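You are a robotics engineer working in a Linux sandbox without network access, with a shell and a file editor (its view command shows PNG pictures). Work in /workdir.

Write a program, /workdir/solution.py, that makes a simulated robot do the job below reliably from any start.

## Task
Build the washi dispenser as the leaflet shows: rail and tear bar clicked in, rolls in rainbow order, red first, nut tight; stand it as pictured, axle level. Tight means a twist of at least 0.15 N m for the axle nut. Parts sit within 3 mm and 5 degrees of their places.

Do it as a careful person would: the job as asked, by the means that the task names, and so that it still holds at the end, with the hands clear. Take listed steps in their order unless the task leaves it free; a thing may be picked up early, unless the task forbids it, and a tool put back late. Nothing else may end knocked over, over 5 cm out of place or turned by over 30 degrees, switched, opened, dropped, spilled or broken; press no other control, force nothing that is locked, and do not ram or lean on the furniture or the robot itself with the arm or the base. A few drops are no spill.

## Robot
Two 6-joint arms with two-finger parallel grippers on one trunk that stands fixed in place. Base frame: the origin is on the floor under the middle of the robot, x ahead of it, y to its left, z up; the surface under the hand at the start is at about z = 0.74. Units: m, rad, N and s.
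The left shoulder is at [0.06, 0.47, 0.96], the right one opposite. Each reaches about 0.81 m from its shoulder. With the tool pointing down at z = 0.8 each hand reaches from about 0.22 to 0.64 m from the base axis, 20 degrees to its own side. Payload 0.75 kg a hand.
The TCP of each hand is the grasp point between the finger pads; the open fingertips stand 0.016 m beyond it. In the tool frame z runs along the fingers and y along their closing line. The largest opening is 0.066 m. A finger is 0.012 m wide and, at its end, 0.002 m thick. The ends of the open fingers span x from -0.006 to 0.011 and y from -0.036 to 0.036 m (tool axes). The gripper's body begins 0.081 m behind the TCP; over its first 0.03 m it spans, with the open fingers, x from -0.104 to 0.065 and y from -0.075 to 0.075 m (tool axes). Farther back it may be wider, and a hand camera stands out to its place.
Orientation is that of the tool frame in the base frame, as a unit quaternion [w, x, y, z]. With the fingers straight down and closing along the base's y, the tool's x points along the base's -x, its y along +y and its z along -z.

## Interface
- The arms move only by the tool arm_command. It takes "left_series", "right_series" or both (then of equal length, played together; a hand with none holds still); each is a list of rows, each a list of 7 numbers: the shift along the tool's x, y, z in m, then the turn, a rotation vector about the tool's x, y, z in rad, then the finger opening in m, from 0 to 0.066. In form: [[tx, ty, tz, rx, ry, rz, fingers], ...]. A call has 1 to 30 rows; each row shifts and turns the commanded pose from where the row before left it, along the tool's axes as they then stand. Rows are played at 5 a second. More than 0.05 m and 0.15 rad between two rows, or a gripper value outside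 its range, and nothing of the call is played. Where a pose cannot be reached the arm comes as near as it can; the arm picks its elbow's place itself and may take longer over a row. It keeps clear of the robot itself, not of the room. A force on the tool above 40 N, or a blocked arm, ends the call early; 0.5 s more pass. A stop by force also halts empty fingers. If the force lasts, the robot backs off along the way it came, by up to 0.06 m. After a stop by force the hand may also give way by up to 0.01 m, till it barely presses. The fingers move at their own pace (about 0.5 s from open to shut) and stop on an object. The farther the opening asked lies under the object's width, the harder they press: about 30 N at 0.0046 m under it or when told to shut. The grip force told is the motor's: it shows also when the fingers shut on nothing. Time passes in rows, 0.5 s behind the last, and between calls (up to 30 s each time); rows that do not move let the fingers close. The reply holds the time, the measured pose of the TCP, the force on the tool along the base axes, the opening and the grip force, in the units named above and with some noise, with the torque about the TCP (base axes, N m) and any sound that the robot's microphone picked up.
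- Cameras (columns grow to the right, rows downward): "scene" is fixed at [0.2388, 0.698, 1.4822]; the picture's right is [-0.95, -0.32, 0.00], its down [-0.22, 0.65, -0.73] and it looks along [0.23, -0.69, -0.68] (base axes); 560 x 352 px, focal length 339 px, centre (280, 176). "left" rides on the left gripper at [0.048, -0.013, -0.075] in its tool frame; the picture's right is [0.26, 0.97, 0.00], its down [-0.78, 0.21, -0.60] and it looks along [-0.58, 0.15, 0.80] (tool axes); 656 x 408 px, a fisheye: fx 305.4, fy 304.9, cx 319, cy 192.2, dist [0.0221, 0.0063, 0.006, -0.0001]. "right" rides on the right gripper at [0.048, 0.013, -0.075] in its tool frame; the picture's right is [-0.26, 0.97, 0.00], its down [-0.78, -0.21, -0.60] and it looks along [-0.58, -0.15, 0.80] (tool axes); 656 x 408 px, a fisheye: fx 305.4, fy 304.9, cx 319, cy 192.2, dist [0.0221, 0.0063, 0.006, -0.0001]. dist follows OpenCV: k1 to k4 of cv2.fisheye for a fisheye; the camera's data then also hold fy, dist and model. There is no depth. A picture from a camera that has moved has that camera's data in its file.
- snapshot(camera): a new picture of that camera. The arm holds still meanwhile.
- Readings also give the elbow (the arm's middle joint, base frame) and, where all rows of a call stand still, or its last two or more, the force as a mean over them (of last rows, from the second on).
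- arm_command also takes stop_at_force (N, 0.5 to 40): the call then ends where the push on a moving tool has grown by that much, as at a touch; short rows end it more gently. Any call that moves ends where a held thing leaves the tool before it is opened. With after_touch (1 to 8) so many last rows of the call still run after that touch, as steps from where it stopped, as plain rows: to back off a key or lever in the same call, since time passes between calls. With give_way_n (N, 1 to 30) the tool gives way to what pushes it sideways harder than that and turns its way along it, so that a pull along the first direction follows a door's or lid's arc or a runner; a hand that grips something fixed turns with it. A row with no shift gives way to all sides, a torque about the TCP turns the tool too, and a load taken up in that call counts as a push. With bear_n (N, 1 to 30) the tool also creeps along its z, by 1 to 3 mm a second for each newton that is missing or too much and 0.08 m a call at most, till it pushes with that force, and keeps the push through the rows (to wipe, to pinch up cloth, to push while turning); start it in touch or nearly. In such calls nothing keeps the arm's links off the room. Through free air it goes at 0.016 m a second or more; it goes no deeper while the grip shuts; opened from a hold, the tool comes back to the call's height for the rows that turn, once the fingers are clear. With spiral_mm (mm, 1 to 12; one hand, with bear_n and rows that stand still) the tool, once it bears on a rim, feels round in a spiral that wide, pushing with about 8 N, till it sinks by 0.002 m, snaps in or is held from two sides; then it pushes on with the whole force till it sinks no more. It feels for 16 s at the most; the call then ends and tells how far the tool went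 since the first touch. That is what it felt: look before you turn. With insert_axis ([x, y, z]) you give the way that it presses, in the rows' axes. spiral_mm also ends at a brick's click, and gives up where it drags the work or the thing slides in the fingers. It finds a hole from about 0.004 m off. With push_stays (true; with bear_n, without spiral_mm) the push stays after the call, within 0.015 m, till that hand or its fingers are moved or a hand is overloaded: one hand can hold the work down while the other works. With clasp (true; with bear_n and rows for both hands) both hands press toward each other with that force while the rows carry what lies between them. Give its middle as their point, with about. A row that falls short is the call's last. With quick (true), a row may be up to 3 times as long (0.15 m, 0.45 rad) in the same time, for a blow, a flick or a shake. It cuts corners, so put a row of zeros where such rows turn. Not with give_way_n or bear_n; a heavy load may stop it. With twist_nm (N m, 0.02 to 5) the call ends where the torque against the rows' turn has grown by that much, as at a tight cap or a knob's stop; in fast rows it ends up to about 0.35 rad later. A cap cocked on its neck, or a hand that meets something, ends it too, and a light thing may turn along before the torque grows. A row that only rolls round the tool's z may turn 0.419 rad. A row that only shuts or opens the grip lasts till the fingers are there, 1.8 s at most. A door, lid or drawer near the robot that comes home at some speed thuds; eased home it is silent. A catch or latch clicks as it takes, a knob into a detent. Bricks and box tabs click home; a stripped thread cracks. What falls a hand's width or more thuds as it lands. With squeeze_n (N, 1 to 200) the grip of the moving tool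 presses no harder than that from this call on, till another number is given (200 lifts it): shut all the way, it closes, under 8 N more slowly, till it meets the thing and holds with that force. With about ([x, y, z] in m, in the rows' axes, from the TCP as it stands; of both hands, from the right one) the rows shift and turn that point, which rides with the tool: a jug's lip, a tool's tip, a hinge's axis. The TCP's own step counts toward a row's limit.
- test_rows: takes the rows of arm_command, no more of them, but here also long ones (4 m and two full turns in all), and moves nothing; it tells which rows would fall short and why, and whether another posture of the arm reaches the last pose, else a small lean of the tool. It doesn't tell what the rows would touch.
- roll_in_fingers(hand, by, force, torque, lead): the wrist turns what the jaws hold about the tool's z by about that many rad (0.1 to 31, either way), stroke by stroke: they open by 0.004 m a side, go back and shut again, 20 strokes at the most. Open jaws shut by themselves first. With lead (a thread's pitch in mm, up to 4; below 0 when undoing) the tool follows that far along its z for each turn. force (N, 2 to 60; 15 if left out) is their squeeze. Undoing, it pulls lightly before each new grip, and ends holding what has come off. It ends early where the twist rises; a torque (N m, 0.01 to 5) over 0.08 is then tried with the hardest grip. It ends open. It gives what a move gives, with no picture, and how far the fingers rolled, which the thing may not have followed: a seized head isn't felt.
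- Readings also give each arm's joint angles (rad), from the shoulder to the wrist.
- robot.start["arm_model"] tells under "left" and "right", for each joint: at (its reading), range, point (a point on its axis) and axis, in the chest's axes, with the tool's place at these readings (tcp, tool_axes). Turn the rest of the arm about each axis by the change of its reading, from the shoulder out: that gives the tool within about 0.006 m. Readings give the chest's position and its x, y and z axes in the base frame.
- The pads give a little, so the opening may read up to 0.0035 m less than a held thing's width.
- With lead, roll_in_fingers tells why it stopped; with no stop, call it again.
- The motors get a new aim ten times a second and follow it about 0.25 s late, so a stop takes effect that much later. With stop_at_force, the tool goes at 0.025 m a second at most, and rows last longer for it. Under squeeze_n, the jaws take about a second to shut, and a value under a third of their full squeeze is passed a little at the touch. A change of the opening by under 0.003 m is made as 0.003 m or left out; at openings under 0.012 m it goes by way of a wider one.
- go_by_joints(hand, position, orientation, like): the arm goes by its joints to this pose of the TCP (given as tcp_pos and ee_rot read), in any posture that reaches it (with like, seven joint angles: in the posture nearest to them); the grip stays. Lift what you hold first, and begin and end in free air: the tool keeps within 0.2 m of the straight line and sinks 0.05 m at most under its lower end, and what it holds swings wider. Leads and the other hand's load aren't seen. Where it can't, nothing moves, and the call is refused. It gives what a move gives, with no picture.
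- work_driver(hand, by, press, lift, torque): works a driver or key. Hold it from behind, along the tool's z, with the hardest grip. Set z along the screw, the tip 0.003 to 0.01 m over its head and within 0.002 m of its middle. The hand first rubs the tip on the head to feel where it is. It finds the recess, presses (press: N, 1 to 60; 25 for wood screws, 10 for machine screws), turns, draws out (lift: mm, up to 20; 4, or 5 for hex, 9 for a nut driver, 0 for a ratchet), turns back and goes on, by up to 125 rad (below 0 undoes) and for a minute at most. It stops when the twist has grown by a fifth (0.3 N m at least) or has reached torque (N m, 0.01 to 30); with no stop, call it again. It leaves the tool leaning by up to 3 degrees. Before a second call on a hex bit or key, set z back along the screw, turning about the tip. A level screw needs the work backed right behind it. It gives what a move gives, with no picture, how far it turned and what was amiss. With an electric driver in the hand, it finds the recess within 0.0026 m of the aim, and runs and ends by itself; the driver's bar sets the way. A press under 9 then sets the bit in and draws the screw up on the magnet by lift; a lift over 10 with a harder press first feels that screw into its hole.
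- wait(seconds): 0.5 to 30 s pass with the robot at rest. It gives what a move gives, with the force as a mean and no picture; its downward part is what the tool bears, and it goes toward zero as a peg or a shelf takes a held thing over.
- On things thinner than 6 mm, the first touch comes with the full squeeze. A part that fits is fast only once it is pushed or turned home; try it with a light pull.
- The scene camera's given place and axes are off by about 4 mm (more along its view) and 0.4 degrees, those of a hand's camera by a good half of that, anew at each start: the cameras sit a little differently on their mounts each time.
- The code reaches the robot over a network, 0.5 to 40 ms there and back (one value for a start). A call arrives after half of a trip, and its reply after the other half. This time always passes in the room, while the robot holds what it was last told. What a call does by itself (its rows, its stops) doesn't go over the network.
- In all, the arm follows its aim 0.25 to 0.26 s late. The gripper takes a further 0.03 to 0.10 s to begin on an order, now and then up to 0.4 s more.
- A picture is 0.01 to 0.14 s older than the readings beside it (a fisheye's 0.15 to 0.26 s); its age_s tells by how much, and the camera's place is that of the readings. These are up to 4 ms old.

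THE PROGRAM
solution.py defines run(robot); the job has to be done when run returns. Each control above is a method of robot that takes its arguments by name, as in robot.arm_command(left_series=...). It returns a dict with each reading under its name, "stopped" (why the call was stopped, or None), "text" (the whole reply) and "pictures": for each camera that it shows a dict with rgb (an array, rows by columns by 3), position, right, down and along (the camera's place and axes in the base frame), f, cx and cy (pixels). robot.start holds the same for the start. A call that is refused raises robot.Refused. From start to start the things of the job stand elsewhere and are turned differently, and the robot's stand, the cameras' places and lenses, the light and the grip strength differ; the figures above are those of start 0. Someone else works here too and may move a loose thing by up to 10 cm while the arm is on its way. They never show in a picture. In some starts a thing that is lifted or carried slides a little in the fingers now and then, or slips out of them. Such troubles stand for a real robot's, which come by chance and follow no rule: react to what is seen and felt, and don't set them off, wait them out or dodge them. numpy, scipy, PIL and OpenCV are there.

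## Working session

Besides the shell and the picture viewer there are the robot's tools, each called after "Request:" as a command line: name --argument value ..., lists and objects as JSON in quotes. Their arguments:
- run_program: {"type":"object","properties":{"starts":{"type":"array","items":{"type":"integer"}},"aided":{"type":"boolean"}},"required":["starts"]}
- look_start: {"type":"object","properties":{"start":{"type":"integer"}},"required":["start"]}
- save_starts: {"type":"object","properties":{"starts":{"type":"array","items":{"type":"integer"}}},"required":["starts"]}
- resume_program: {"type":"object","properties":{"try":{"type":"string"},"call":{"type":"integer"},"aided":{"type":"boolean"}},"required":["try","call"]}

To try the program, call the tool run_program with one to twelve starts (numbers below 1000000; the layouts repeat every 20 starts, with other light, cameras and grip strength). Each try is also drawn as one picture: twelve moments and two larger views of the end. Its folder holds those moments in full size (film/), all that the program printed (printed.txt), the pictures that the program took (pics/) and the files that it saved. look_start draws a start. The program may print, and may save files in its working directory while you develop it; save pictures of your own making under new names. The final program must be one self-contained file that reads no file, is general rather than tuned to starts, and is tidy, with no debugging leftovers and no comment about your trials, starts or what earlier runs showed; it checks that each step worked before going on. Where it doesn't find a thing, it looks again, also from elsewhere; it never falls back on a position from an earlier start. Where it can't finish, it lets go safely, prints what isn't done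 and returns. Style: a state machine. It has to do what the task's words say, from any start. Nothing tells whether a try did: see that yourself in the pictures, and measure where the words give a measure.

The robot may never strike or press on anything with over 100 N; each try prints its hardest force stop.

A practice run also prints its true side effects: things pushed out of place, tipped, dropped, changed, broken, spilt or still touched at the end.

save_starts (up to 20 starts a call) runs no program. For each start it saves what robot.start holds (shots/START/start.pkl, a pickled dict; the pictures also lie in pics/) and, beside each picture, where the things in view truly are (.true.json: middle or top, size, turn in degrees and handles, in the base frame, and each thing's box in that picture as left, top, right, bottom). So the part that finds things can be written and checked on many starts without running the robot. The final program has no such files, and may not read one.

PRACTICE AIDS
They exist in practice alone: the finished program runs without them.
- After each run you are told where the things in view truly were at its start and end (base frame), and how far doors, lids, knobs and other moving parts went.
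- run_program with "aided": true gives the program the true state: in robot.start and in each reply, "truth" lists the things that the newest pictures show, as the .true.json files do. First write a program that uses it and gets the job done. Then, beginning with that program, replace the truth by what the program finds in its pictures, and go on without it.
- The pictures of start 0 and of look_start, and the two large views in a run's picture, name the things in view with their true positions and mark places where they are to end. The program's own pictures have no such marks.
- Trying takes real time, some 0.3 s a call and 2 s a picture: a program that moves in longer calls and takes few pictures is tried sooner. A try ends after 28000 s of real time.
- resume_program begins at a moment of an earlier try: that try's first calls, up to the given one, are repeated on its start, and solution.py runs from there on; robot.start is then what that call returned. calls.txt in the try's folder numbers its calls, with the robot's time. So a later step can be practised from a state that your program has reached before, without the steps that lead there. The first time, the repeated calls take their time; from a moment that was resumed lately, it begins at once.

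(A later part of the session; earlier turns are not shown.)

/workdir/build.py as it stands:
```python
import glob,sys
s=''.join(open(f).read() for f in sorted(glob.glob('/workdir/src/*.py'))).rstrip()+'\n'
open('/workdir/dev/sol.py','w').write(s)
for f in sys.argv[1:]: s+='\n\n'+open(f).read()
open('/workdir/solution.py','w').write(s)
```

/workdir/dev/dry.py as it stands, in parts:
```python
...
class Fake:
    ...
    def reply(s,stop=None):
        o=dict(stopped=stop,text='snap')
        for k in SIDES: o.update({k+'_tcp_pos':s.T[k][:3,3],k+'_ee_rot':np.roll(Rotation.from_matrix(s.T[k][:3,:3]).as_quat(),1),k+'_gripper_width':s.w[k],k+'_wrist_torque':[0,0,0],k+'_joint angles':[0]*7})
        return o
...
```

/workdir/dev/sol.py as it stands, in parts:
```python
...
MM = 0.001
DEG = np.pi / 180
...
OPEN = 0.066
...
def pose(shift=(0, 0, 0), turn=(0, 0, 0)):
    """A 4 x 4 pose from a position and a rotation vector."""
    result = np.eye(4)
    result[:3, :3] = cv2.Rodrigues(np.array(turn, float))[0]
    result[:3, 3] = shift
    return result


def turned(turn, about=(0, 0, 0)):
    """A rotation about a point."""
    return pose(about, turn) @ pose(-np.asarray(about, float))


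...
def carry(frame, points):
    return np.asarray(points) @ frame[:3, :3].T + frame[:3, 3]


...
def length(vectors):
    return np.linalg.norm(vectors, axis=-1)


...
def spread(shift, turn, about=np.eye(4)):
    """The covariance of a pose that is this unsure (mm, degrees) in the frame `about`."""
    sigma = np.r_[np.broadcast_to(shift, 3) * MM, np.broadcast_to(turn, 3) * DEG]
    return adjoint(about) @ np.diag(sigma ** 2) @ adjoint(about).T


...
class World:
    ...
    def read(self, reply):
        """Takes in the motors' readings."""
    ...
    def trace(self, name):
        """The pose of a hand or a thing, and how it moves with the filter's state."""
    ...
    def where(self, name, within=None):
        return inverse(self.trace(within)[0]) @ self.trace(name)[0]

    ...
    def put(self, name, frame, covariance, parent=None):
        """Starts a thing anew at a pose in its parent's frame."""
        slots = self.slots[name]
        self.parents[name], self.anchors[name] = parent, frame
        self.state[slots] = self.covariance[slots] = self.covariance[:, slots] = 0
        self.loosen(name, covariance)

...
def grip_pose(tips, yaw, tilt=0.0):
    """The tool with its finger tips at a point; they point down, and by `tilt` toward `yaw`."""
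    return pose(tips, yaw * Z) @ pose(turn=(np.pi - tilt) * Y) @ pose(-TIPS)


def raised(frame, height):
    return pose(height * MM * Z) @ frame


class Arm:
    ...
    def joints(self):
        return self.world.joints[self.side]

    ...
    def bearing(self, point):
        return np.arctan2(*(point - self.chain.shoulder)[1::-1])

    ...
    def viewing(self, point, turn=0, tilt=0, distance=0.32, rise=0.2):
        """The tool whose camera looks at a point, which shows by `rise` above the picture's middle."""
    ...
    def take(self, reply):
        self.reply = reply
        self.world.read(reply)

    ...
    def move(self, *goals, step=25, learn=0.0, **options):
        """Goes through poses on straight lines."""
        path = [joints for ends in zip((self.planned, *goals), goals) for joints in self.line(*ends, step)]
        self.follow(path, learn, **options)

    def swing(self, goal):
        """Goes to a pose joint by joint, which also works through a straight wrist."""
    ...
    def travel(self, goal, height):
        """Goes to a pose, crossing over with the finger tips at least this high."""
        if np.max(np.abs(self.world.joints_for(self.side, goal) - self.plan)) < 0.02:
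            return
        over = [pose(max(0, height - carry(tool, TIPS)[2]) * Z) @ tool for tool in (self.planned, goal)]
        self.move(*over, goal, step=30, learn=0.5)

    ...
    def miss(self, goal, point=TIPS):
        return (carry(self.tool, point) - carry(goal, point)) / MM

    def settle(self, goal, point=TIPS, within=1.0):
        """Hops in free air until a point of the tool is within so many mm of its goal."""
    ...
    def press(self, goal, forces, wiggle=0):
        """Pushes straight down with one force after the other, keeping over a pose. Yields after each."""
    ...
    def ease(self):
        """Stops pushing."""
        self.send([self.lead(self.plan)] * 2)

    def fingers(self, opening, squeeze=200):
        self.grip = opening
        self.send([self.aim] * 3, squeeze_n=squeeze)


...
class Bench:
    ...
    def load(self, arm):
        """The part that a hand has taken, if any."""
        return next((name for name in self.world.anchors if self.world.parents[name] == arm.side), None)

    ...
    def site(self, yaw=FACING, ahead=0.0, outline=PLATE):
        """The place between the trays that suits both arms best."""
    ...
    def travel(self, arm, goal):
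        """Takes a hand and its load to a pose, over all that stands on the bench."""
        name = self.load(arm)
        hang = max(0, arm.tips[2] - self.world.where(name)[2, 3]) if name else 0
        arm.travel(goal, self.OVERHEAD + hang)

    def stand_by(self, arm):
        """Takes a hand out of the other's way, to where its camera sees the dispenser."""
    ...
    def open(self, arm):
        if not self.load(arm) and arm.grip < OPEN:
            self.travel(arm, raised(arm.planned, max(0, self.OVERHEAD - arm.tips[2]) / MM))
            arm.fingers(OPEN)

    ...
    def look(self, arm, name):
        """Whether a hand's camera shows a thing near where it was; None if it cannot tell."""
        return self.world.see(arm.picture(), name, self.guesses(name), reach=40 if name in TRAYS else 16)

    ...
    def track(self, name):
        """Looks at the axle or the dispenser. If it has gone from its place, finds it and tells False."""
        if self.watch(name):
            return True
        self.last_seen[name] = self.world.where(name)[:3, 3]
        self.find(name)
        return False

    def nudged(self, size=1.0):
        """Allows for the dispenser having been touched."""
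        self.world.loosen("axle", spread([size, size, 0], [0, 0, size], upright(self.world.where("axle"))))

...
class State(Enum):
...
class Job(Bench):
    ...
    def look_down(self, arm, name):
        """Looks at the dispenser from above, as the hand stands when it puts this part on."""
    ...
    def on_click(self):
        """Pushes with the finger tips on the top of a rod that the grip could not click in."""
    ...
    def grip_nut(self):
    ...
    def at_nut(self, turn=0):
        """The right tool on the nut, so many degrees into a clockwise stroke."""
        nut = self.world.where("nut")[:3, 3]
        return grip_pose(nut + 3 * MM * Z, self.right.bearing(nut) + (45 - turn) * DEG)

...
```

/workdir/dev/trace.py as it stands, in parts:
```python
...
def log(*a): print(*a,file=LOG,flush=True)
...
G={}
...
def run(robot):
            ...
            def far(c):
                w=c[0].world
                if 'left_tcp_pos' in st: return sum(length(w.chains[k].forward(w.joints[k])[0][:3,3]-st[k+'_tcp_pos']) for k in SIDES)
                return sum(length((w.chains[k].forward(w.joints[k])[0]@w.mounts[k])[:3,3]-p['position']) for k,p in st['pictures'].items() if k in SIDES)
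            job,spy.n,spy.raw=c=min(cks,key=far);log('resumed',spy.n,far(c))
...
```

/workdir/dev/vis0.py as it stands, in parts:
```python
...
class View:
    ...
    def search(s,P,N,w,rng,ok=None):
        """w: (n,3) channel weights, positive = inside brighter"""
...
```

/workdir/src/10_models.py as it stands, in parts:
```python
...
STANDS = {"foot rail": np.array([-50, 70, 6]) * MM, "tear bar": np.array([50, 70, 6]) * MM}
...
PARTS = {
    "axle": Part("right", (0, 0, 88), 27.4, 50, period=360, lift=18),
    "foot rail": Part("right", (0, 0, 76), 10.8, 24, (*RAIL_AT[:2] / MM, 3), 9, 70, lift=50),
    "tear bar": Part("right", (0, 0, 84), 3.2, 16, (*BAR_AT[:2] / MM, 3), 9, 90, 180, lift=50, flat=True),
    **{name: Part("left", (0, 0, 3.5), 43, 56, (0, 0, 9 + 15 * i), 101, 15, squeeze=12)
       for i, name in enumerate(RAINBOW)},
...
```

```bash
cd /workdir; cat > dev/opt.py <<'E'
def STOP(job):
    if job.state is not State.FETCH: return False
    w,arm=job.world,job.right
    for tilt,depth,dx in ((0,0,0),(70,3,0),(70,9,0),(70,16,0),(70,28,0),(0,0,-3),(0,0,3)):
        job.stand_by(arm);job.track('axle')
        p=carry(w.where('axle'),(0,0,.085));yaw=arm.bearing(p)
        g=grip_pose(p,yaw,tilt*DEG)@pose((-dx*MM,0,depth*MM))
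        try:
            if tilt: arm.swing(raised(g,120));arm.move(raised(g,50),learn=.5)
            else: job.travel(arm,raised(g,55))
            arm.settle(raised(g,45),within=1.5);arm.move(raised(g,5),step=8);arm.settle(g)
            arm.fingers(0);goal=arm.tool;out=[]
            for f in arm.press(goal,range(3,34,3)):
                out.append('%d:%.1f/%.0f'%(f,arm.miss(goal)[2],arm.reply['right_force'][2]))
                if arm.miss(goal)[2]<-6: break
            log('EXP',tilt,depth,dx,'%.1f'%(arm.opening/MM),arm.reply['right_grip_force'],*out)
            list(arm.press(goal,(f/2,0)))
        except Setback as e: log('EXP setback',e)
        arm.ease();arm.fingers(OPEN);arm.move(raised(arm.planned,70),step=10);job.nudged(3)
        if tilt: arm.swing(arm.viewing(carry(job.site(), (-0.02, 0, 0.06)), tilt=25, distance=0.38, rise=0))
    return True
E
python3 build.py dev/trace.py dev/opt.py
```

```text
(no output)
```

Request:
run_program --starts '[12,7]' --aided true

```text
start 12: the program ran to its end; ended at 270 s after 188 calls; force stops 0; side effects: none; picture: runs/036_start12/film.png
truly, at the start (base frame, m): dispenser axle middle [0.347, -0.034, 0.8], turned -53.0 degrees; red striped washi roll middle [0.495, 0.255, 0.753], turned 90.0 degrees; orange striped washi roll middle [0.395, 0.255, 0.753], turned 90.0 degrees; yellow striped washi roll middle [0.506, 0.162, 0.753], turned 159.0 degrees; green striped washi roll middle [0.387, 0.354, 0.753], turned -97.0 degrees; blue striped washi roll middle [0.519, 0.348, 0.753], turned 110.0 degrees; purple striped washi roll middle [0.348, 0.19, 0.753], turned -39.0 degrees; end plate middle [0.403, -0.285, 0.762], turned -95.0 degrees; tear bar middle [0.515, -0.38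, 0.8], turned -95.0 degrees; foot rail middle [0.523, -0.282, 0.8], turned -95.0 degrees; axle nut middle [0.474, -0.394, 0.751], turned 28.0 degrees; tape tray middle [0.445, 0.255, 0.745], turned -90.0 degrees; dispenser parts tray middle [0.449, -0.325, 0.755], turned -95.0 degrees
truly, at the end (base frame, m): dispenser axle middle [0.344, -0.041, 0.8], turned -53.0 degrees; red striped washi roll middle [0.495, 0.255, 0.753], turned 90.0 degrees; orange striped washi roll middle [0.395, 0.255, 0.753], turned 90.0 degrees; yellow striped washi roll middle [0.506, 0.162, 0.753], turned 159.0 degrees; green striped washi roll middle [0.387, 0.354, 0.753], turned -97.0 degrees; blue striped washi roll middle [0.519, 0.348, 0.753], turned 110.0 degrees; purple striped washi roll middle [0.348, 0.19, 0.753], turned -39.0 degrees; end plate middle [0.403, -0.285, 0.762], turned -95.0 degrees; tear bar middle [0.515, -0.38, 0.8], turned -95.0 degrees; foot rail middle [0.523, -0.282, 0.8], turned -95.0 degrees; axle nut middle [0.474, -0.394, 0.751], turned 28.0 degrees; dispenser parts tray middle [0.449, -0.325, 0.755], turned -95.0 degrees; tape tray middle [0.445, 0.255, 0.745], turned -90.0 degrees; dispenser leaflet middle [0.713, -0.02, 0.873], turned -90.0 degrees
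halt

start 7: the program ran to its end; ended at 300 s after 196 calls; force stops 0; side effects: none; picture: runs/036_start7/film.png
truly, at the start (base frame, m): dispenser axle middle [0.305, -0.04, 0.8], turned 105.0 degrees; red striped washi roll middle [0.468, 0.339, 0.753], turned -117.0 degrees; orange striped washi roll middle [0.316, 0.303, 0.753], turned -147.0 degrees; yellow striped washi roll middle [0.498, 0.246, 0.753], turned -91.0 degrees; green striped washi roll middle [0.276, 0.402, 0.753], turned 9.0 degrees; blue striped washi roll middle [0.445, 0.419, 0.753], turned 106.0 degrees; purple striped washi roll middle [0.395, 0.246, 0.753], turned 8.0 degrees; end plate middle [0.338, -0.242, 0.762], turned -90.0 degrees; tear bar middle [0.459, -0.327, 0.8], turned -90.0 degrees; foot rail middle [0.458, -0.228, 0.8], turned -90.0 degrees; axle nut middle [0.406, -0.192, 0.751], turned 150.0 degrees; tape tray middle [0.397, 0.32, 0.745], turned -84.0 degrees; dispenser parts tray middle [0.389, -0.278, 0.755], turned -90.0 degrees; dispenser leaflet middle [0.679, 0.041, 0.873], turned -91.0 degrees
truly, at the end (base frame, m): dispenser axle middle [0.21, 0.024, 0.8], turned -64.0 degrees; red striped washi roll middle [0.468, 0.339, 0.753], turned -117.0 degrees; orange striped washi roll middle [0.316, 0.303, 0.753], turned -147.0 degrees; yellow striped washi roll middle [0.498, 0.246, 0.753], turned -91.0 degrees; green striped washi roll middle [0.276, 0.402, 0.753], turned 9.0 degrees; blue striped washi roll middle [0.445, 0.419, 0.753], turned 106.0 degrees; purple striped washi roll middle [0.395, 0.246, 0.753], turned 8.0 degrees; end plate middle [0.338, -0.242, 0.762], turned -90.0 degrees; tear bar middle [0.459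, -0.327, 0.8], turned -90.0 degrees; foot rail middle [0.458, -0.228, 0.8], turned -90.0 degrees; axle nut middle [0.406, -0.192, 0.751], turned 150.0 degrees; tape tray middle [0.397, 0.32, 0.745], turned -84.0 degrees; dispenser parts tray middle [0.389, -0.278, 0.755], turned -90.0 degrees
halt
```

```bash
cd /workdir; grep -hE "EXP|TEXT|Error" runs/036*/log.txt | cut -c1-220
```

```text
EXP 0 0 0 27.3 30.0 3:-0.1/7 6:-0.4/12 9:-0.5/15 12:-0.7/16 15:-0.8/18 18:-1.0/20 21:-3.5/20 24:-7.7/21
EXP 70 3 0 27.0 30.1 3:-0.4/8 6:-0.6/11 9:-0.7/16 12:-4.1/16 15:-11.6/19
EXP 70 9 0 27.3 30.1 3:-0.4/5 6:-0.5/10 9:-0.6/15 12:-1.2/19 15:-2.2/22 18:-6.3/24
EXP 70 16 0 26.1 28.6 3:-0.2/8 6:-0.3/11 9:-0.5/14 12:-0.9/17 15:-2.6/20 18:-2.9/24 21:-7.2/25
EXP 70 28 0 22.6 29.4 3:-0.1/6 6:-0.2/11 9:-0.5/15 12:-0.7/18 15:-3.0/19 18:-3.3/24 21:-12.0/23
EXP 0 0 -3 27.3 30.1 3:-0.1/5 6:-0.3/9 9:-0.4/11 12:-0.5/16 15:-0.6/17 18:-0.6/20 21:-3.2/20 24:-8.4/22
EXP 0 0 3 27.3 29.5 3:-0.1/9 6:-0.1/11 9:-0.2/11 12:-0.3/15 15:-0.4/16 18:-0.5/20 21:-2.4/20 24:-8.1/21
EXP 0 0 0 27.5 20.4 3:0.0/6 6:0.0/9 9:0.0/12 12:0.0/15 15:-0.1/19 18:-1.3/19 21:-6.6/19
   #110 TEXT ["right hand out of reach, : row 1 (row 1: the arm would meet the robot's body; short by 0.004 m and 0.017 rad)"]
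EXP setback the right hand was stopped: out of reach
   #125 TEXT ["right hand out of reach, : row 2 (row 2: the arm would meet the robot's body; short by 0.005 m and 0.017 rad)"]
EXP setback the right hand was stopped: out of reach
   #135 TEXT ["right hand out of reach, : row 4 (row 4: the arm would meet the robot's body; short by 0.003 m and 0.0 rad)"]
EXP setback the right hand was stopped: out of reach
   #146 TEXT ["right hand out of reach, : row 4 (row 4: the arm would meet the robot's body; short by 0.005 m and 0.0 rad)"]
EXP setback the right hand was stopped: out of reach
EXP 0 0 -3 27.5 19.8 3:0.1/9 6:0.1/11 9:0.2/13 12:0.1/17 15:-0.0/18 18:-2.0/18 21:-8.7/18
EXP 0 0 3 27.5 19.7 3:-0.0/6 6:-0.0/10 9:0.1/13 12:-0.0/16 15:-0.5/18 18:-4.6/18 21:-10.0/20
```

```bash
cd /workdir; cat > dev/lg.sh <<'E'
#!/bin/bash
# lg.sh run start from to [width]
python3 - "$@" <<'P'
import sys,re
r,s,a,b=sys.argv[1:5];w=int(sys.argv[5]) if len(sys.argv)>5 else 150;n=0
for l in open('/workdir/runs/%s_start%s/log.txt'%(r,s)):
    m=re.match(r'\s*(?:see|settle|sink|shut|turn) (\d+)',l) or re.search(r'#(\d+)',l)
    if m: n=int(m.group(1))
    if int(a)<=n<=int(b): print(re.sub(' +',' ',l.rstrip())[:w])
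P
E
chmod +x dev/lg.sh; dev/lg.sh 035 4 492 515; grep final runs/035_start4/log.txt | grep -E "rail|bar|axle"; echo; dev/lg.sh 035 7 478 495 | grep -v " l "; echo; dev/lg.sh 035 15 453 471; echo; dev/lg.sh 035 14 636 652
```

```text
 shut 492 r 22.8 32.7
 turn 494 (0.17, 208) False by 207 33.9 [0.04, 0.02, 0.01] [7.4, 9.3, -2.0] [0.399, -0.022] yaw -54.0 tilt 0 z [0.852, 0.863]
 see 497 r end plate True 64/0.71/0.7 g0 a [ 0.5 -0.4 104. ][ 1.6 -5.4 -0.3] [0.387, -0.011] yaw -53.0 tilt 6 z [0.834, 0.855]
 see 497 r nut True 52/0.70/1.7 g0 a [ -0.3 -0.4 113.5][-0.4 -0.6 0. ] [0.399, -0.022] yaw -54.0 tilt 0 z [0.852, 0.863]
 settle 498 r [-0.1 -0.6 2.1] -> [-0.6 -0.9 0.9] 1
 shut 499 r 22.8 32.5
 turn 501 (0.17, 208) False by 208 33.9 [-0.09, 0.05, 0.1] [8.7, 10.3, -0.4] [0.399, -0.022] yaw 99.0 tilt 0 z [0.852, 0.863]
 see 504 r end plate True 63/0.81/1.6 g0 a [ 0.5 -0.5 103.7][ 1.4 -4.1 -0.2] [0.387, -0.011] yaw -53.0 tilt 5 z [0.836, 0.854]
 see 504 r nut True 54/0.67/0.6 g0 a [ -0.2 -0.3 113.1][-0.3 -0.6 0. ] [0.4, -0.022] yaw 99.0 tilt 0 z [0.852, 0.863]
 settle 505 r [ 0.5 -1.4 2.7] -> [ 1. -0.6 -0.3] 1
 shut 506 r 22.8 32.8
 #507 TEXT ['heard: pop']
 turn 508 (0.17, 208) False by 208 33.9 [0.02, 0.03, -0.01] [4.5, 5.6, -3.1] [0.399, -0.023] yaw -108.0 tilt 0 z [0.851, 0.862]
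 see 511 r end plate True 63/0.81/1.9 g0 a [ 0.5 -0.6 103.2][ 1.4 -2.6 -0.2] [0.386, -0.011] yaw -53.0 tilt 4 z [0.837, 0.853]
 see 511 r nut True 52/0.70/2.3 g0 a [ -0.1 -0.3 112. ][-0.2 -0.4 0. ] [0.399, -0.023] yaw -108.0 tilt 0 z [0.851, 0.862]
 settle 512 r [ 1.2 -0.5 3.4] -> [ 0.3 -0.7 1.6] 1
 shut 513 r 22.8 33.1
 turn 515 (0.17, 208) False by 207 33.6 [0.08, -0.03, 0.08] [7.3, 8.4, -1.4] [0.399, -0.023] yaw 46.0 tilt 0 z [0.851, 0.862]
  final axle [0.413, -0.006] yaw -87.0 tilt 90 z [0.739, 0.798]
  final foot rail [0.416, 0.015] yaw -87.0 tilt 90 z [0.743, 0.76]
  final tear bar [0.415, 0.03] yaw -87.0 tilt 90 z [0.765, 0.782]

 shut 478 r 23.1 19.9
STATE #479 FIT ['nut'] clock 658 real 913 cpu 38
 see 482 r axle True 30/0.88/1.6 g0 [321.4 -23.9 739.9][ 0.1 -0.2 -51.9] [0.302, -0.02] yaw -53.0 tilt 0 z [0.74, 0.861]
 see 482 r nut True 58/0.60/1.2 g1 r [ 5.3 -1. 18.6][ 52.6 -166.6 -3.5]
 see 485 r axle True 22/0.85/0.4 g0 [321.4 -23.7 739.9][ 0.1 -0.2 -52. ] [0.302, -0.02] yaw -53.0 tilt 0 z [0.74, 0.861]
 see 485 r nut True 57/0.52/1.3 g0 r [ 5. -0.8 18.1][-53.5 168.3 -1. ]
 settle 488 r [ 3. -1.3 5.8] -> [0.9 0.9 0.7] 2
 see 490 r axle None 0/0.00/0.0 g0 [321.6 -23.8 739.9][ 0.1 -0.2 -52. ] [0.302, -0.02] yaw -53.0 tilt 0 z [0.74, 0.861]
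 see 490 r nut True 57/0.59/1.1 g1 r [ 5.2 -0.9 18.5][ 53.3 -168. -3. ]
 TRUTH moved #491 axle [0.302, -0.02, 0.8] -53.0 -> [0.302, -0.016] yaw -55.0 tilt 4 z [0.74, 0.868]
 sink 493 r [-0.4 0.1 -2.5] 3 [-0.8, -1.4, 5.3]

 see 453 l axle True 179/0.77/1.4 g0 [346.7 -34.1 739.6][ 0. -0.1 -51.4] [0.338, -0.022] yaw -51.0 tilt 0 z [0.74, 0.861]
 see 454 r axle True 33/0.89/0.7 g0 [347.1 -34. 739.6][ 0. -0.1 -51.4] [0.338, -0.022] yaw -51.0 tilt 0 z [0.74, 0.861]
 see 454 l end plate True 137/0.84/1.2 g0 a [ -0. 0.2 102.3][ 0.6 -5.8 0.2] [0.338, -0.022] yaw -50.0 tilt 6 z [0.835, 0.855]
 see 454 r end plate True 130/0.85/1.1 g0 a [ -0.1 0.3 102.5][ 0.7 -6. 0.4] [0.338, -0.022] yaw -50.0 tilt 6 z [0.835, 0.855]
STATE #454 PLACE_BASE ['nut'] clock 610 real 857 cpu 38
STATE #454 FETCH ['nut'] clock 610 real 857 cpu 38
 grasp nut tilt 0 q [0.56, 0.7, 1.54, -0.04, 0.86, 0.21]
 TRUTH moved #455 nut [0.467, -0.227, 0.751] -177.0 -> [0.45, -0.265] yaw -178.0 tilt 1 z [0.746, 0.757]
 see 456 r nut False 56/0.20/1.0 g1 [ 461.4 -228.8 746. ][-0. 0. -0.] [0.449, -0.266] yaw -177.0 tilt 1 z [0.746, 0.757]
 TRUTH moved #457 nut [0.449, -0.266, 0.752] -177.0 -> [0.435, -0.298] yaw -166.0 tilt 0 z [0.746, 0.757]
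 see 458 r nut True 58/0.89/0.3 g0 [ 426.9 -299.4 746. ][0. 0.1 0.4] [0.435, -0.298] yaw -166.0 tilt 0 z [0.746, 0.757]
 grasp nut tilt 0 q [0.46, 0.55, 1.85, -0.04, 0.7, 0.1]
 see 460 r nut True 58/0.87/1.4 g0 [ 427.6 -299.9 746.1][-0. 0.2 1.1] [0.435, -0.298] yaw -166.0 tilt 0 z [0.746, 0.757]
 settle 464 r [-4.7 0.6 29.4] -> [-0.8 -1.6 0.3] 3
 see 465 r nut True 58/0.89/1.4 g0 [ 427.5 -300. 746.3][-0.1 0.2 1.1] [0.435, -0.298] yaw -166.0 tilt 0 z [0.746, 0.757]
 settle 468 r [-2.2 -0.7 2.9] -> [-0.2 -0.6 1.2] 2
 see 469 r nut True 58/0.87/0.9 g0 [ 427.6 -300.2 746.4][-0.1 0.1 1.3] [0.435, -0.298] yaw -166.0 tilt 0 z [0.746, 0.757]
 shut 470 r 22.8 22.7
SETBACK #471 the nut is not in the fingers ['[0.435, -0.296] yaw -170.0 tilt 0 z [0.746, 0.757]'] @ check_hold < fetch < on_fetch
STATE #471 RECOVER ['nut'] clock 636 real 884 cpu 39

 see 636 l dispenser True 242/0.81/0.4 g0 [451. -30.2 740.1][ -0. -0. -90.5] None
 see 637 r dispenser True 157/0.66/2.2 g0 [450.3 -30.2 740.1][ -0. -0. -90.6] None
 settle 639 r [ 1.8 -0.2 13.8] -> [-0. -0.3 0.1] 2
 shut 640 r 22.8 33.2
 TRUTH moved #641 axle [0.453, -0.011, 0.8] -90.0 -> [0.445, -0.014] yaw -95.0 tilt 0 z [0.74, 0.861]
 #641 TEXT ['stopped in row 16 (right hand): the held thing left the tool']
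SETBACK #641 the right hand was stopped: stopped in row 16 (rig [] @ check < send < follow < move < on_lay_down
STATE #641 RECOVER [] clock 1000 real 1765 cpu 48
STATE #648 INSPECT [] clock 1011 real 1775 cpu 48
 see 650 l dispenser True 250/0.87/2.7 g1 [441.5 -32.5 740.1][ -0. -0. -95.5] None
 see 651 r dispenser True 188/0.75/1.4 g0 [440.7 -33.7 740.1][ -0. -0. -95.7] None
SETBACK #651 the axle is not level [] @ on_inspect
STATE #651 RECOVER [] clock 1014 real 1782 cpu 48
```

```bash
cd /workdir; ls runs/035_start4/ck* | tail -7; ls runs/035_start1/ck* | tail -13 | head -3; grep -E "^ *(50[5-7]|55[7-9])\b" runs/035_start4/calls.txt runs/035_start1/calls.txt | cut -c1-150; python3 - <<'E'
import json
d=json.load(open('/workdir/shots/4/pics/000_right.true.json'))
for t in (d if isinstance(d,list) else d['things'])[:3]: print(t)
E
```

```text
runs/035_start4/ck0430.pkl
runs/035_start4/ck0434.pkl
runs/035_start4/ck0538.pkl
runs/035_start4/ck0548.pkl
runs/035_start4/ck0591.pkl
runs/035_start4/ck0620.pkl
runs/035_start4/ck0634.pkl
runs/035_start1/ck0469.pkl
runs/035_start1/ck0473.pkl
runs/035_start1/ck0572.pkl
runs/035_start4/calls.txt:505 745.3 s arm_command
runs/035_start4/calls.txt:506 746.6 s arm_command
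runs/035_start4/calls.txt:507 757.3 s arm_command
runs/035_start4/calls.txt:557 876.1 s arm_command
runs/035_start4/calls.txt:558 877.4 s arm_command
runs/035_start4/calls.txt:559 878.5 s arm_command
runs/035_start1/calls.txt:505 698.8 s arm_command
runs/035_start1/calls.txt:506 700.6 s arm_command
runs/035_start1/calls.txt:507 707.2 s arm_command
runs/035_start1/calls.txt:557 849.1 s arm_command
runs/035_start1/calls.txt:558 850.8 s arm_command
runs/035_start1/calls.txt:559 857.4 s arm_command
{'name': 'dispenser axle', 'centre': [0.531, -0.043, 0.8], 'size': [0.092, 0.056, 0.121], 'yaw': 6.0, 'tilt': 0, 'foot_top_z': [0.74, 0.861]}
{'name': 'red striped washi roll', 'centre': [0.542, 0.205, 0.753], 'size': [0.044, 0.044, 0.015], 'yaw': 90.0, 'tilt': 0, 'foot_top_z': [0.746, 0.761]}
{'name': 'orange striped washi roll', 'centre': [0.384, 0.223, 0.753], 'size': [0.044, 0.044, 0.015], 'yaw': 16.0, 'tilt': 0, 'foot_top_z': [0.746, 0.761], 'box': [621, 12, 668, 70]}
```

```bash
cd /workdir; cat > dev/opt.py <<'E'
RESUME='035:4:434 035:1:473'
def far_hook(): pass
def prepare(job):
    st=G['spy'].start;w=job.world
    for a in job.arms:
        a.take(st);a.plan=a.aim=a.joints;a.bias=a.bias*0;a.way=a.way*0
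        a.grip=0 if st[a.side+'_grip_force']>10 else .034
    job.nudged(4)
def state(tag):
    s=G['spy'];o=s.last
    log('EXP',s.n,tag,'T %.2f'%o['right_wrist_torque'][2],'F',o['right_force'],'nut',s.raw['nut']['yaw'],'pl',s.raw['end plate']['yaw'],s.raw['end plate']['tilt'],*[(s.raw[k]['foot_top_z'][1],s.raw[k]['tilt']) for k in('axle','foot rail','tear bar')])
def STOP(job):
    w,arm=job.world,job.right;four=arm.grip==0
    if four:
        p,t=arm.planned,arm.tips
        for a in range(24,209,24):
            arm.move(*[turned(-b*DEG*Z,t)@p for b in (a-16,a-8,a)],step=45);state('free')
        arm.fingers(.04)
    w.put('nut',pose((.112 if four else .1105)*Z),spread([.3,.3,1],.3),'axle')
    w.put('end plate',pose(.102*Z),spread([.5,.5,1],[1,3,.5]),'axle')
    def stroke(tw,by,step):
        q=arm.joints[5];r=False
        try: arm.move(*map(job.at_nut,range(step,by+1,step)),step=45,twist_nm=tw)
        except Setback as e: r=str(e)[-30:]
        state('tw %.2f %s by %.0f'%(tw,r and 'STOP',(arm.joints[5]-q)/DEG));arm.fingers(.04);return r
    arm.move(raised(arm.planned,25),step=8);arm.move(raised(job.at_nut(),25),step=45);job.look(arm,'end plate');job.look(arm,'nut')
    tw=.04;slips=0
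    for i in range(26):
        job.grip_nut()
        if stroke(tw,96 if tw<.09 else 48,4): tw+=.02;slips=0
        elif tw>.11: slips+=1
        if slips>=4: break
    if four:
        job.stand_by(arm);job.stand_by(job.left);job.look_down(arm,'nut')
        for n in STANDS:
            job.todo=[n];w.put(n,pose(np.array(PARTS[n].seat)*MM),spread(.1,.1),'axle')
            try: job.on_click()
            except Setback as e: pass
            state('pressed '+n)
    return True
E
python3 - <<'E'
s=open('/workdir/dev/trace.py').read()
s=s.replace("""                w=c[0].world
""","""                w=c[0].world
                if 'far_hook' in globals(): return sum(length(np.subtract(c[2][k]['centre'],v['centre'])) for k,v in spy.raw.items() if k in c[2])
""")
open('/workdir/dev/trace.py','w').write(s)
E
python3 build.py dev/trace.py dev/opt.py
```

```text
(no output)
```

Request:
resume_program --try "035_start4" --call 506 --aided true

```text
start 4: the program ran to its end; ended at 1108 s after 207 calls; force stops 0; side effects: wd end is still touched; picture: runs/037_start4/film.png
truly, at the start (base frame, m): dispenser axle middle [0.531, -0.043, 0.8], turned 6.0 degrees; red striped washi roll middle [0.542, 0.205, 0.753], turned 90.0 degrees; orange striped washi roll middle [0.384, 0.223, 0.753], turned 16.0 degrees; yellow striped washi roll middle [0.542, 0.127, 0.753], turned 90.0 degrees; green striped washi roll middle [0.462, 0.264, 0.753], turned 85.0 degrees; blue striped washi roll middle [0.583, 0.268, 0.753], turned -70.0 degrees; purple striped washi roll middle [0.393, 0.138, 0.753], turned -157.0 degrees; end plate middle [0.434, -0.274, 0.762], turned -83.0 degrees; tear bar middle [0.564, -0.342, 0.8], turned -83.0 degrees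; foot rail middle [0.551, -0.244, 0.8], turned -83.0 degrees; axle nut middle [0.614, -0.398, 0.751], turned -40.0 degrees; dispenser parts tray middle [0.488, -0.303, 0.755], turned -83.0 degrees; tape tray middle [0.492, 0.205, 0.745], turned -90.0 degrees
truly, at the end (base frame, m): dispenser axle middle [0.391, -0.008, 0.8], turned -52.0 degrees; red striped washi roll middle [0.402, -0.02, 0.756], turned 82.0 degrees; orange striped washi roll middle [0.403, -0.02, 0.771], turned -25.0 degrees; yellow striped washi roll middle [0.402, -0.02, 0.786], turned 82.0 degrees; green striped washi roll middle [0.402, -0.02, 0.801], turned 76.0 degrees; blue striped washi roll middle [0.402, -0.02, 0.816], turned -95.0 degrees; purple striped washi roll middle [0.402, -0.019, 0.831], turned -150.0 degrees; end plate middle [0.39, -0.009, 0.845], turned -53.0 degrees; tear bar middle [0.373, 0.024, 0.796], turned -54.0 degrees; foot rail middle [0.364, -0.001, 0.796], turned -86.0 degrees; axle nut middle [0.403, -0.019, 0.855], turned -21.0 degrees; tape tray middle [0.492, 0.205, 0.745], turned -90.0 degrees; dispenser parts tray middle [0.487, -0.303, 0.755], turned -83.0 degrees; dispenser leaflet middle [0.803, -0.034, 0.873], turned -78.0 degrees
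halt
```

```bash
cd /workdir; grep -hE "EXP|TEXT|Error|SETB|resumed" runs/037*/log.txt | cut -c1-150 | grep -v "torque grew"
```

```text
resumed 434 0.0
EXP 435 free T 0.14 F [-6.7, -10.6, 6.9] nut 75.0 pl -53.0 5 (0.861, 0) (0.85, 0) (0.85, 0)
EXP 436 free T 0.14 F [0.1, -1.3, 10.0] nut 52.0 pl -53.0 5 (0.861, 0) (0.85, 0) (0.85, 0)
EXP 437 free T 0.12 F [6.9, 7.7, 6.0] nut 28.0 pl -53.0 4 (0.861, 0) (0.85, 0) (0.85, 0)
EXP 438 free T 0.06 F [4.6, 5.2, 0.2] nut 4.0 pl -53.0 4 (0.861, 0) (0.85, 0) (0.85, 0)
EXP 439 free T 0.10 F [7.9, 10.4, 3.4] nut -20.0 pl -53.0 4 (0.861, 0) (0.85, 0) (0.85, 0)
EXP 440 free T 0.09 F [8.6, 12.7, 2.9] nut -43.0 pl -53.0 4 (0.861, 0) (0.85, 0) (0.85, 0)
EXP 441 free T 0.08 F [9.5, 12.1, 1.8] nut -67.0 pl -53.0 4 (0.861, 0) (0.85, 0) (0.85, 0)
EXP 442 free T 0.06 F [8.8, 11.6, 1.1] nut -91.0 pl -53.0 4 (0.861, 0) (0.85, 0) (0.85, 0)
EXP 454 tw 0.04 False by 95 T 0.12 F [3.3, 6.1, -4.9] nut 173.0 pl -53.0 3 (0.861, 0) (0.85, 0) (0.85, 0)
EXP 461 tw 0.04 False by 95 T 0.10 F [5.2, 8.4, -2.9] nut 77.0 pl -53.0 3 (0.861, 0) (0.85, 0) (0.85, 0)
EXP 467 tw 0.04 STOP by 33 T -0.11 F [-4.0, -3.5, -0.7] nut 48.0 pl -53.0 2 (0.861, 0) (0.85, 0) (0.85, 0)
EXP 477 tw 0.06 False by 95 T 0.09 F [5.3, 5.9, -3.5] nut -45.0 pl -52.0 2 (0.861, 0) (0.85, 0) (0.85, 0)
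EXP 484 tw 0.06 False by 95 T 0.10 F [6.0, 7.3, -2.3] nut -135.0 pl -52.0 1 (0.862, 0) (0.85, 0) (0.85, 0)
EXP 493 tw 0.06 False by 95 T 0.09 F [9.5, 11.8, -1.5] nut 135.0 pl -52.0 1 (0.863, 1) (0.85, 1) (0.851, 1)
EXP 499 tw 0.06 False by 95 T 0.18 F [2.4, 2.0, -4.8] nut 48.0 pl -53.0 1 (0.863, 1) (0.85, 1) (0.851, 1)
EXP 506 tw 0.06 STOP by 6 T -0.27 F [-3.9, -4.3, -1.9] nut 46.0 pl -52.0 1 (0.862, 1) (0.85, 1) (0.851, 1)
EXP 515 tw 0.08 STOP by 6 T -0.22 F [1.9, 3.9, 0.2] nut 47.0 pl -52.0 1 (0.862, 1) (0.85, 1) (0.851, 1)
EXP 521 tw 0.10 STOP by 8 T -0.26 F [-2.1, -3.5, -2.0] nut 44.0 pl -53.0 1 (0.862, 1) (0.85, 1) (0.851, 1)
EXP 529 tw 0.12 STOP by 9 T -0.23 F [-3.5, -4.7, -1.4] nut 44.0 pl -53.0 1 (0.862, 1) (0.85, 1) (0.851, 1)
EXP 535 tw 0.14 STOP by 30 T -0.23 F [-3.6, -4.4, -0.9] nut 25.0 pl -52.0 1 (0.862, 1) (0.85, 1) (0.85, 1)
EXP 541 tw 0.16 STOP by 9 T -0.19 F [-2.3, -4.1, -1.2] nut 15.0 pl -53.0 1 (0.862, 1) (0.85, 1) (0.85, 1)
EXP 547 tw 0.18 STOP by 9 T -0.21 F [-4.3, -3.8, -1.5] nut 15.0 pl -53.0 1 (0.862, 1) (0.85, 1) (0.85, 1)
EXP 555 tw 0.20 STOP by 10 T -0.11 F [4.9, 6.4, 4.8] nut 15.0 pl -52.0 1 (0.861, 0) (0.85, 0) (0.85, 0)
EXP 562 tw 0.22 STOP by 13 T -0.19 F [-3.5, -3.9, -3.0] nut 12.0 pl -53.0 1 (0.862, 1) (0.85, 1) (0.85, 1)
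EXP 569 tw 0.24 STOP by 15 T -0.20 F [-3.8, -4.1, -1.2] nut 10.0 pl -52.0 0 (0.861, 0) (0.85, 0) (0.85, 0)
EXP 575 tw 0.26 False by 48 T 0.24 F [-4.9, -6.6, -1.4] nut -9.0 pl -53.0 0 (0.861, 0) (0.85, 0) (0.85, 0)
EXP 582 tw 0.26 False by 47 T 0.23 F [-6.8, -9.5, -0.9] nut -16.0 pl -53.0 0 (0.861, 0) (0.85, 0) (0.85, 0)
EXP 588 tw 0.26 False by 47 T 0.26 F [-5.7, -7.7, -0.4] nut -19.0 pl -52.0 0 (0.861, 0) (0.85, 0) (0.85, 0)
EXP 594 tw 0.26 False by 47 T 0.27 F [-1.3, -1.2, 0.3] nut -21.0 pl -52.0 0 (0.861, 0) (0.85, 0) (0.85, 0)
EXP 622 pressed foot rail T 0.07 F [0.5, 0.4, 4.9] nut -22.0 pl -53.0 0 (0.861, 0) (0.85, 0) (0.85, 0)
EXP 641 pressed tear bar T 0.01 F [-0.5, -1.7, 2.9] nut -21.0 pl -53.0 0 (0.861, 0) (0.85, 0) (0.85, 0)
```

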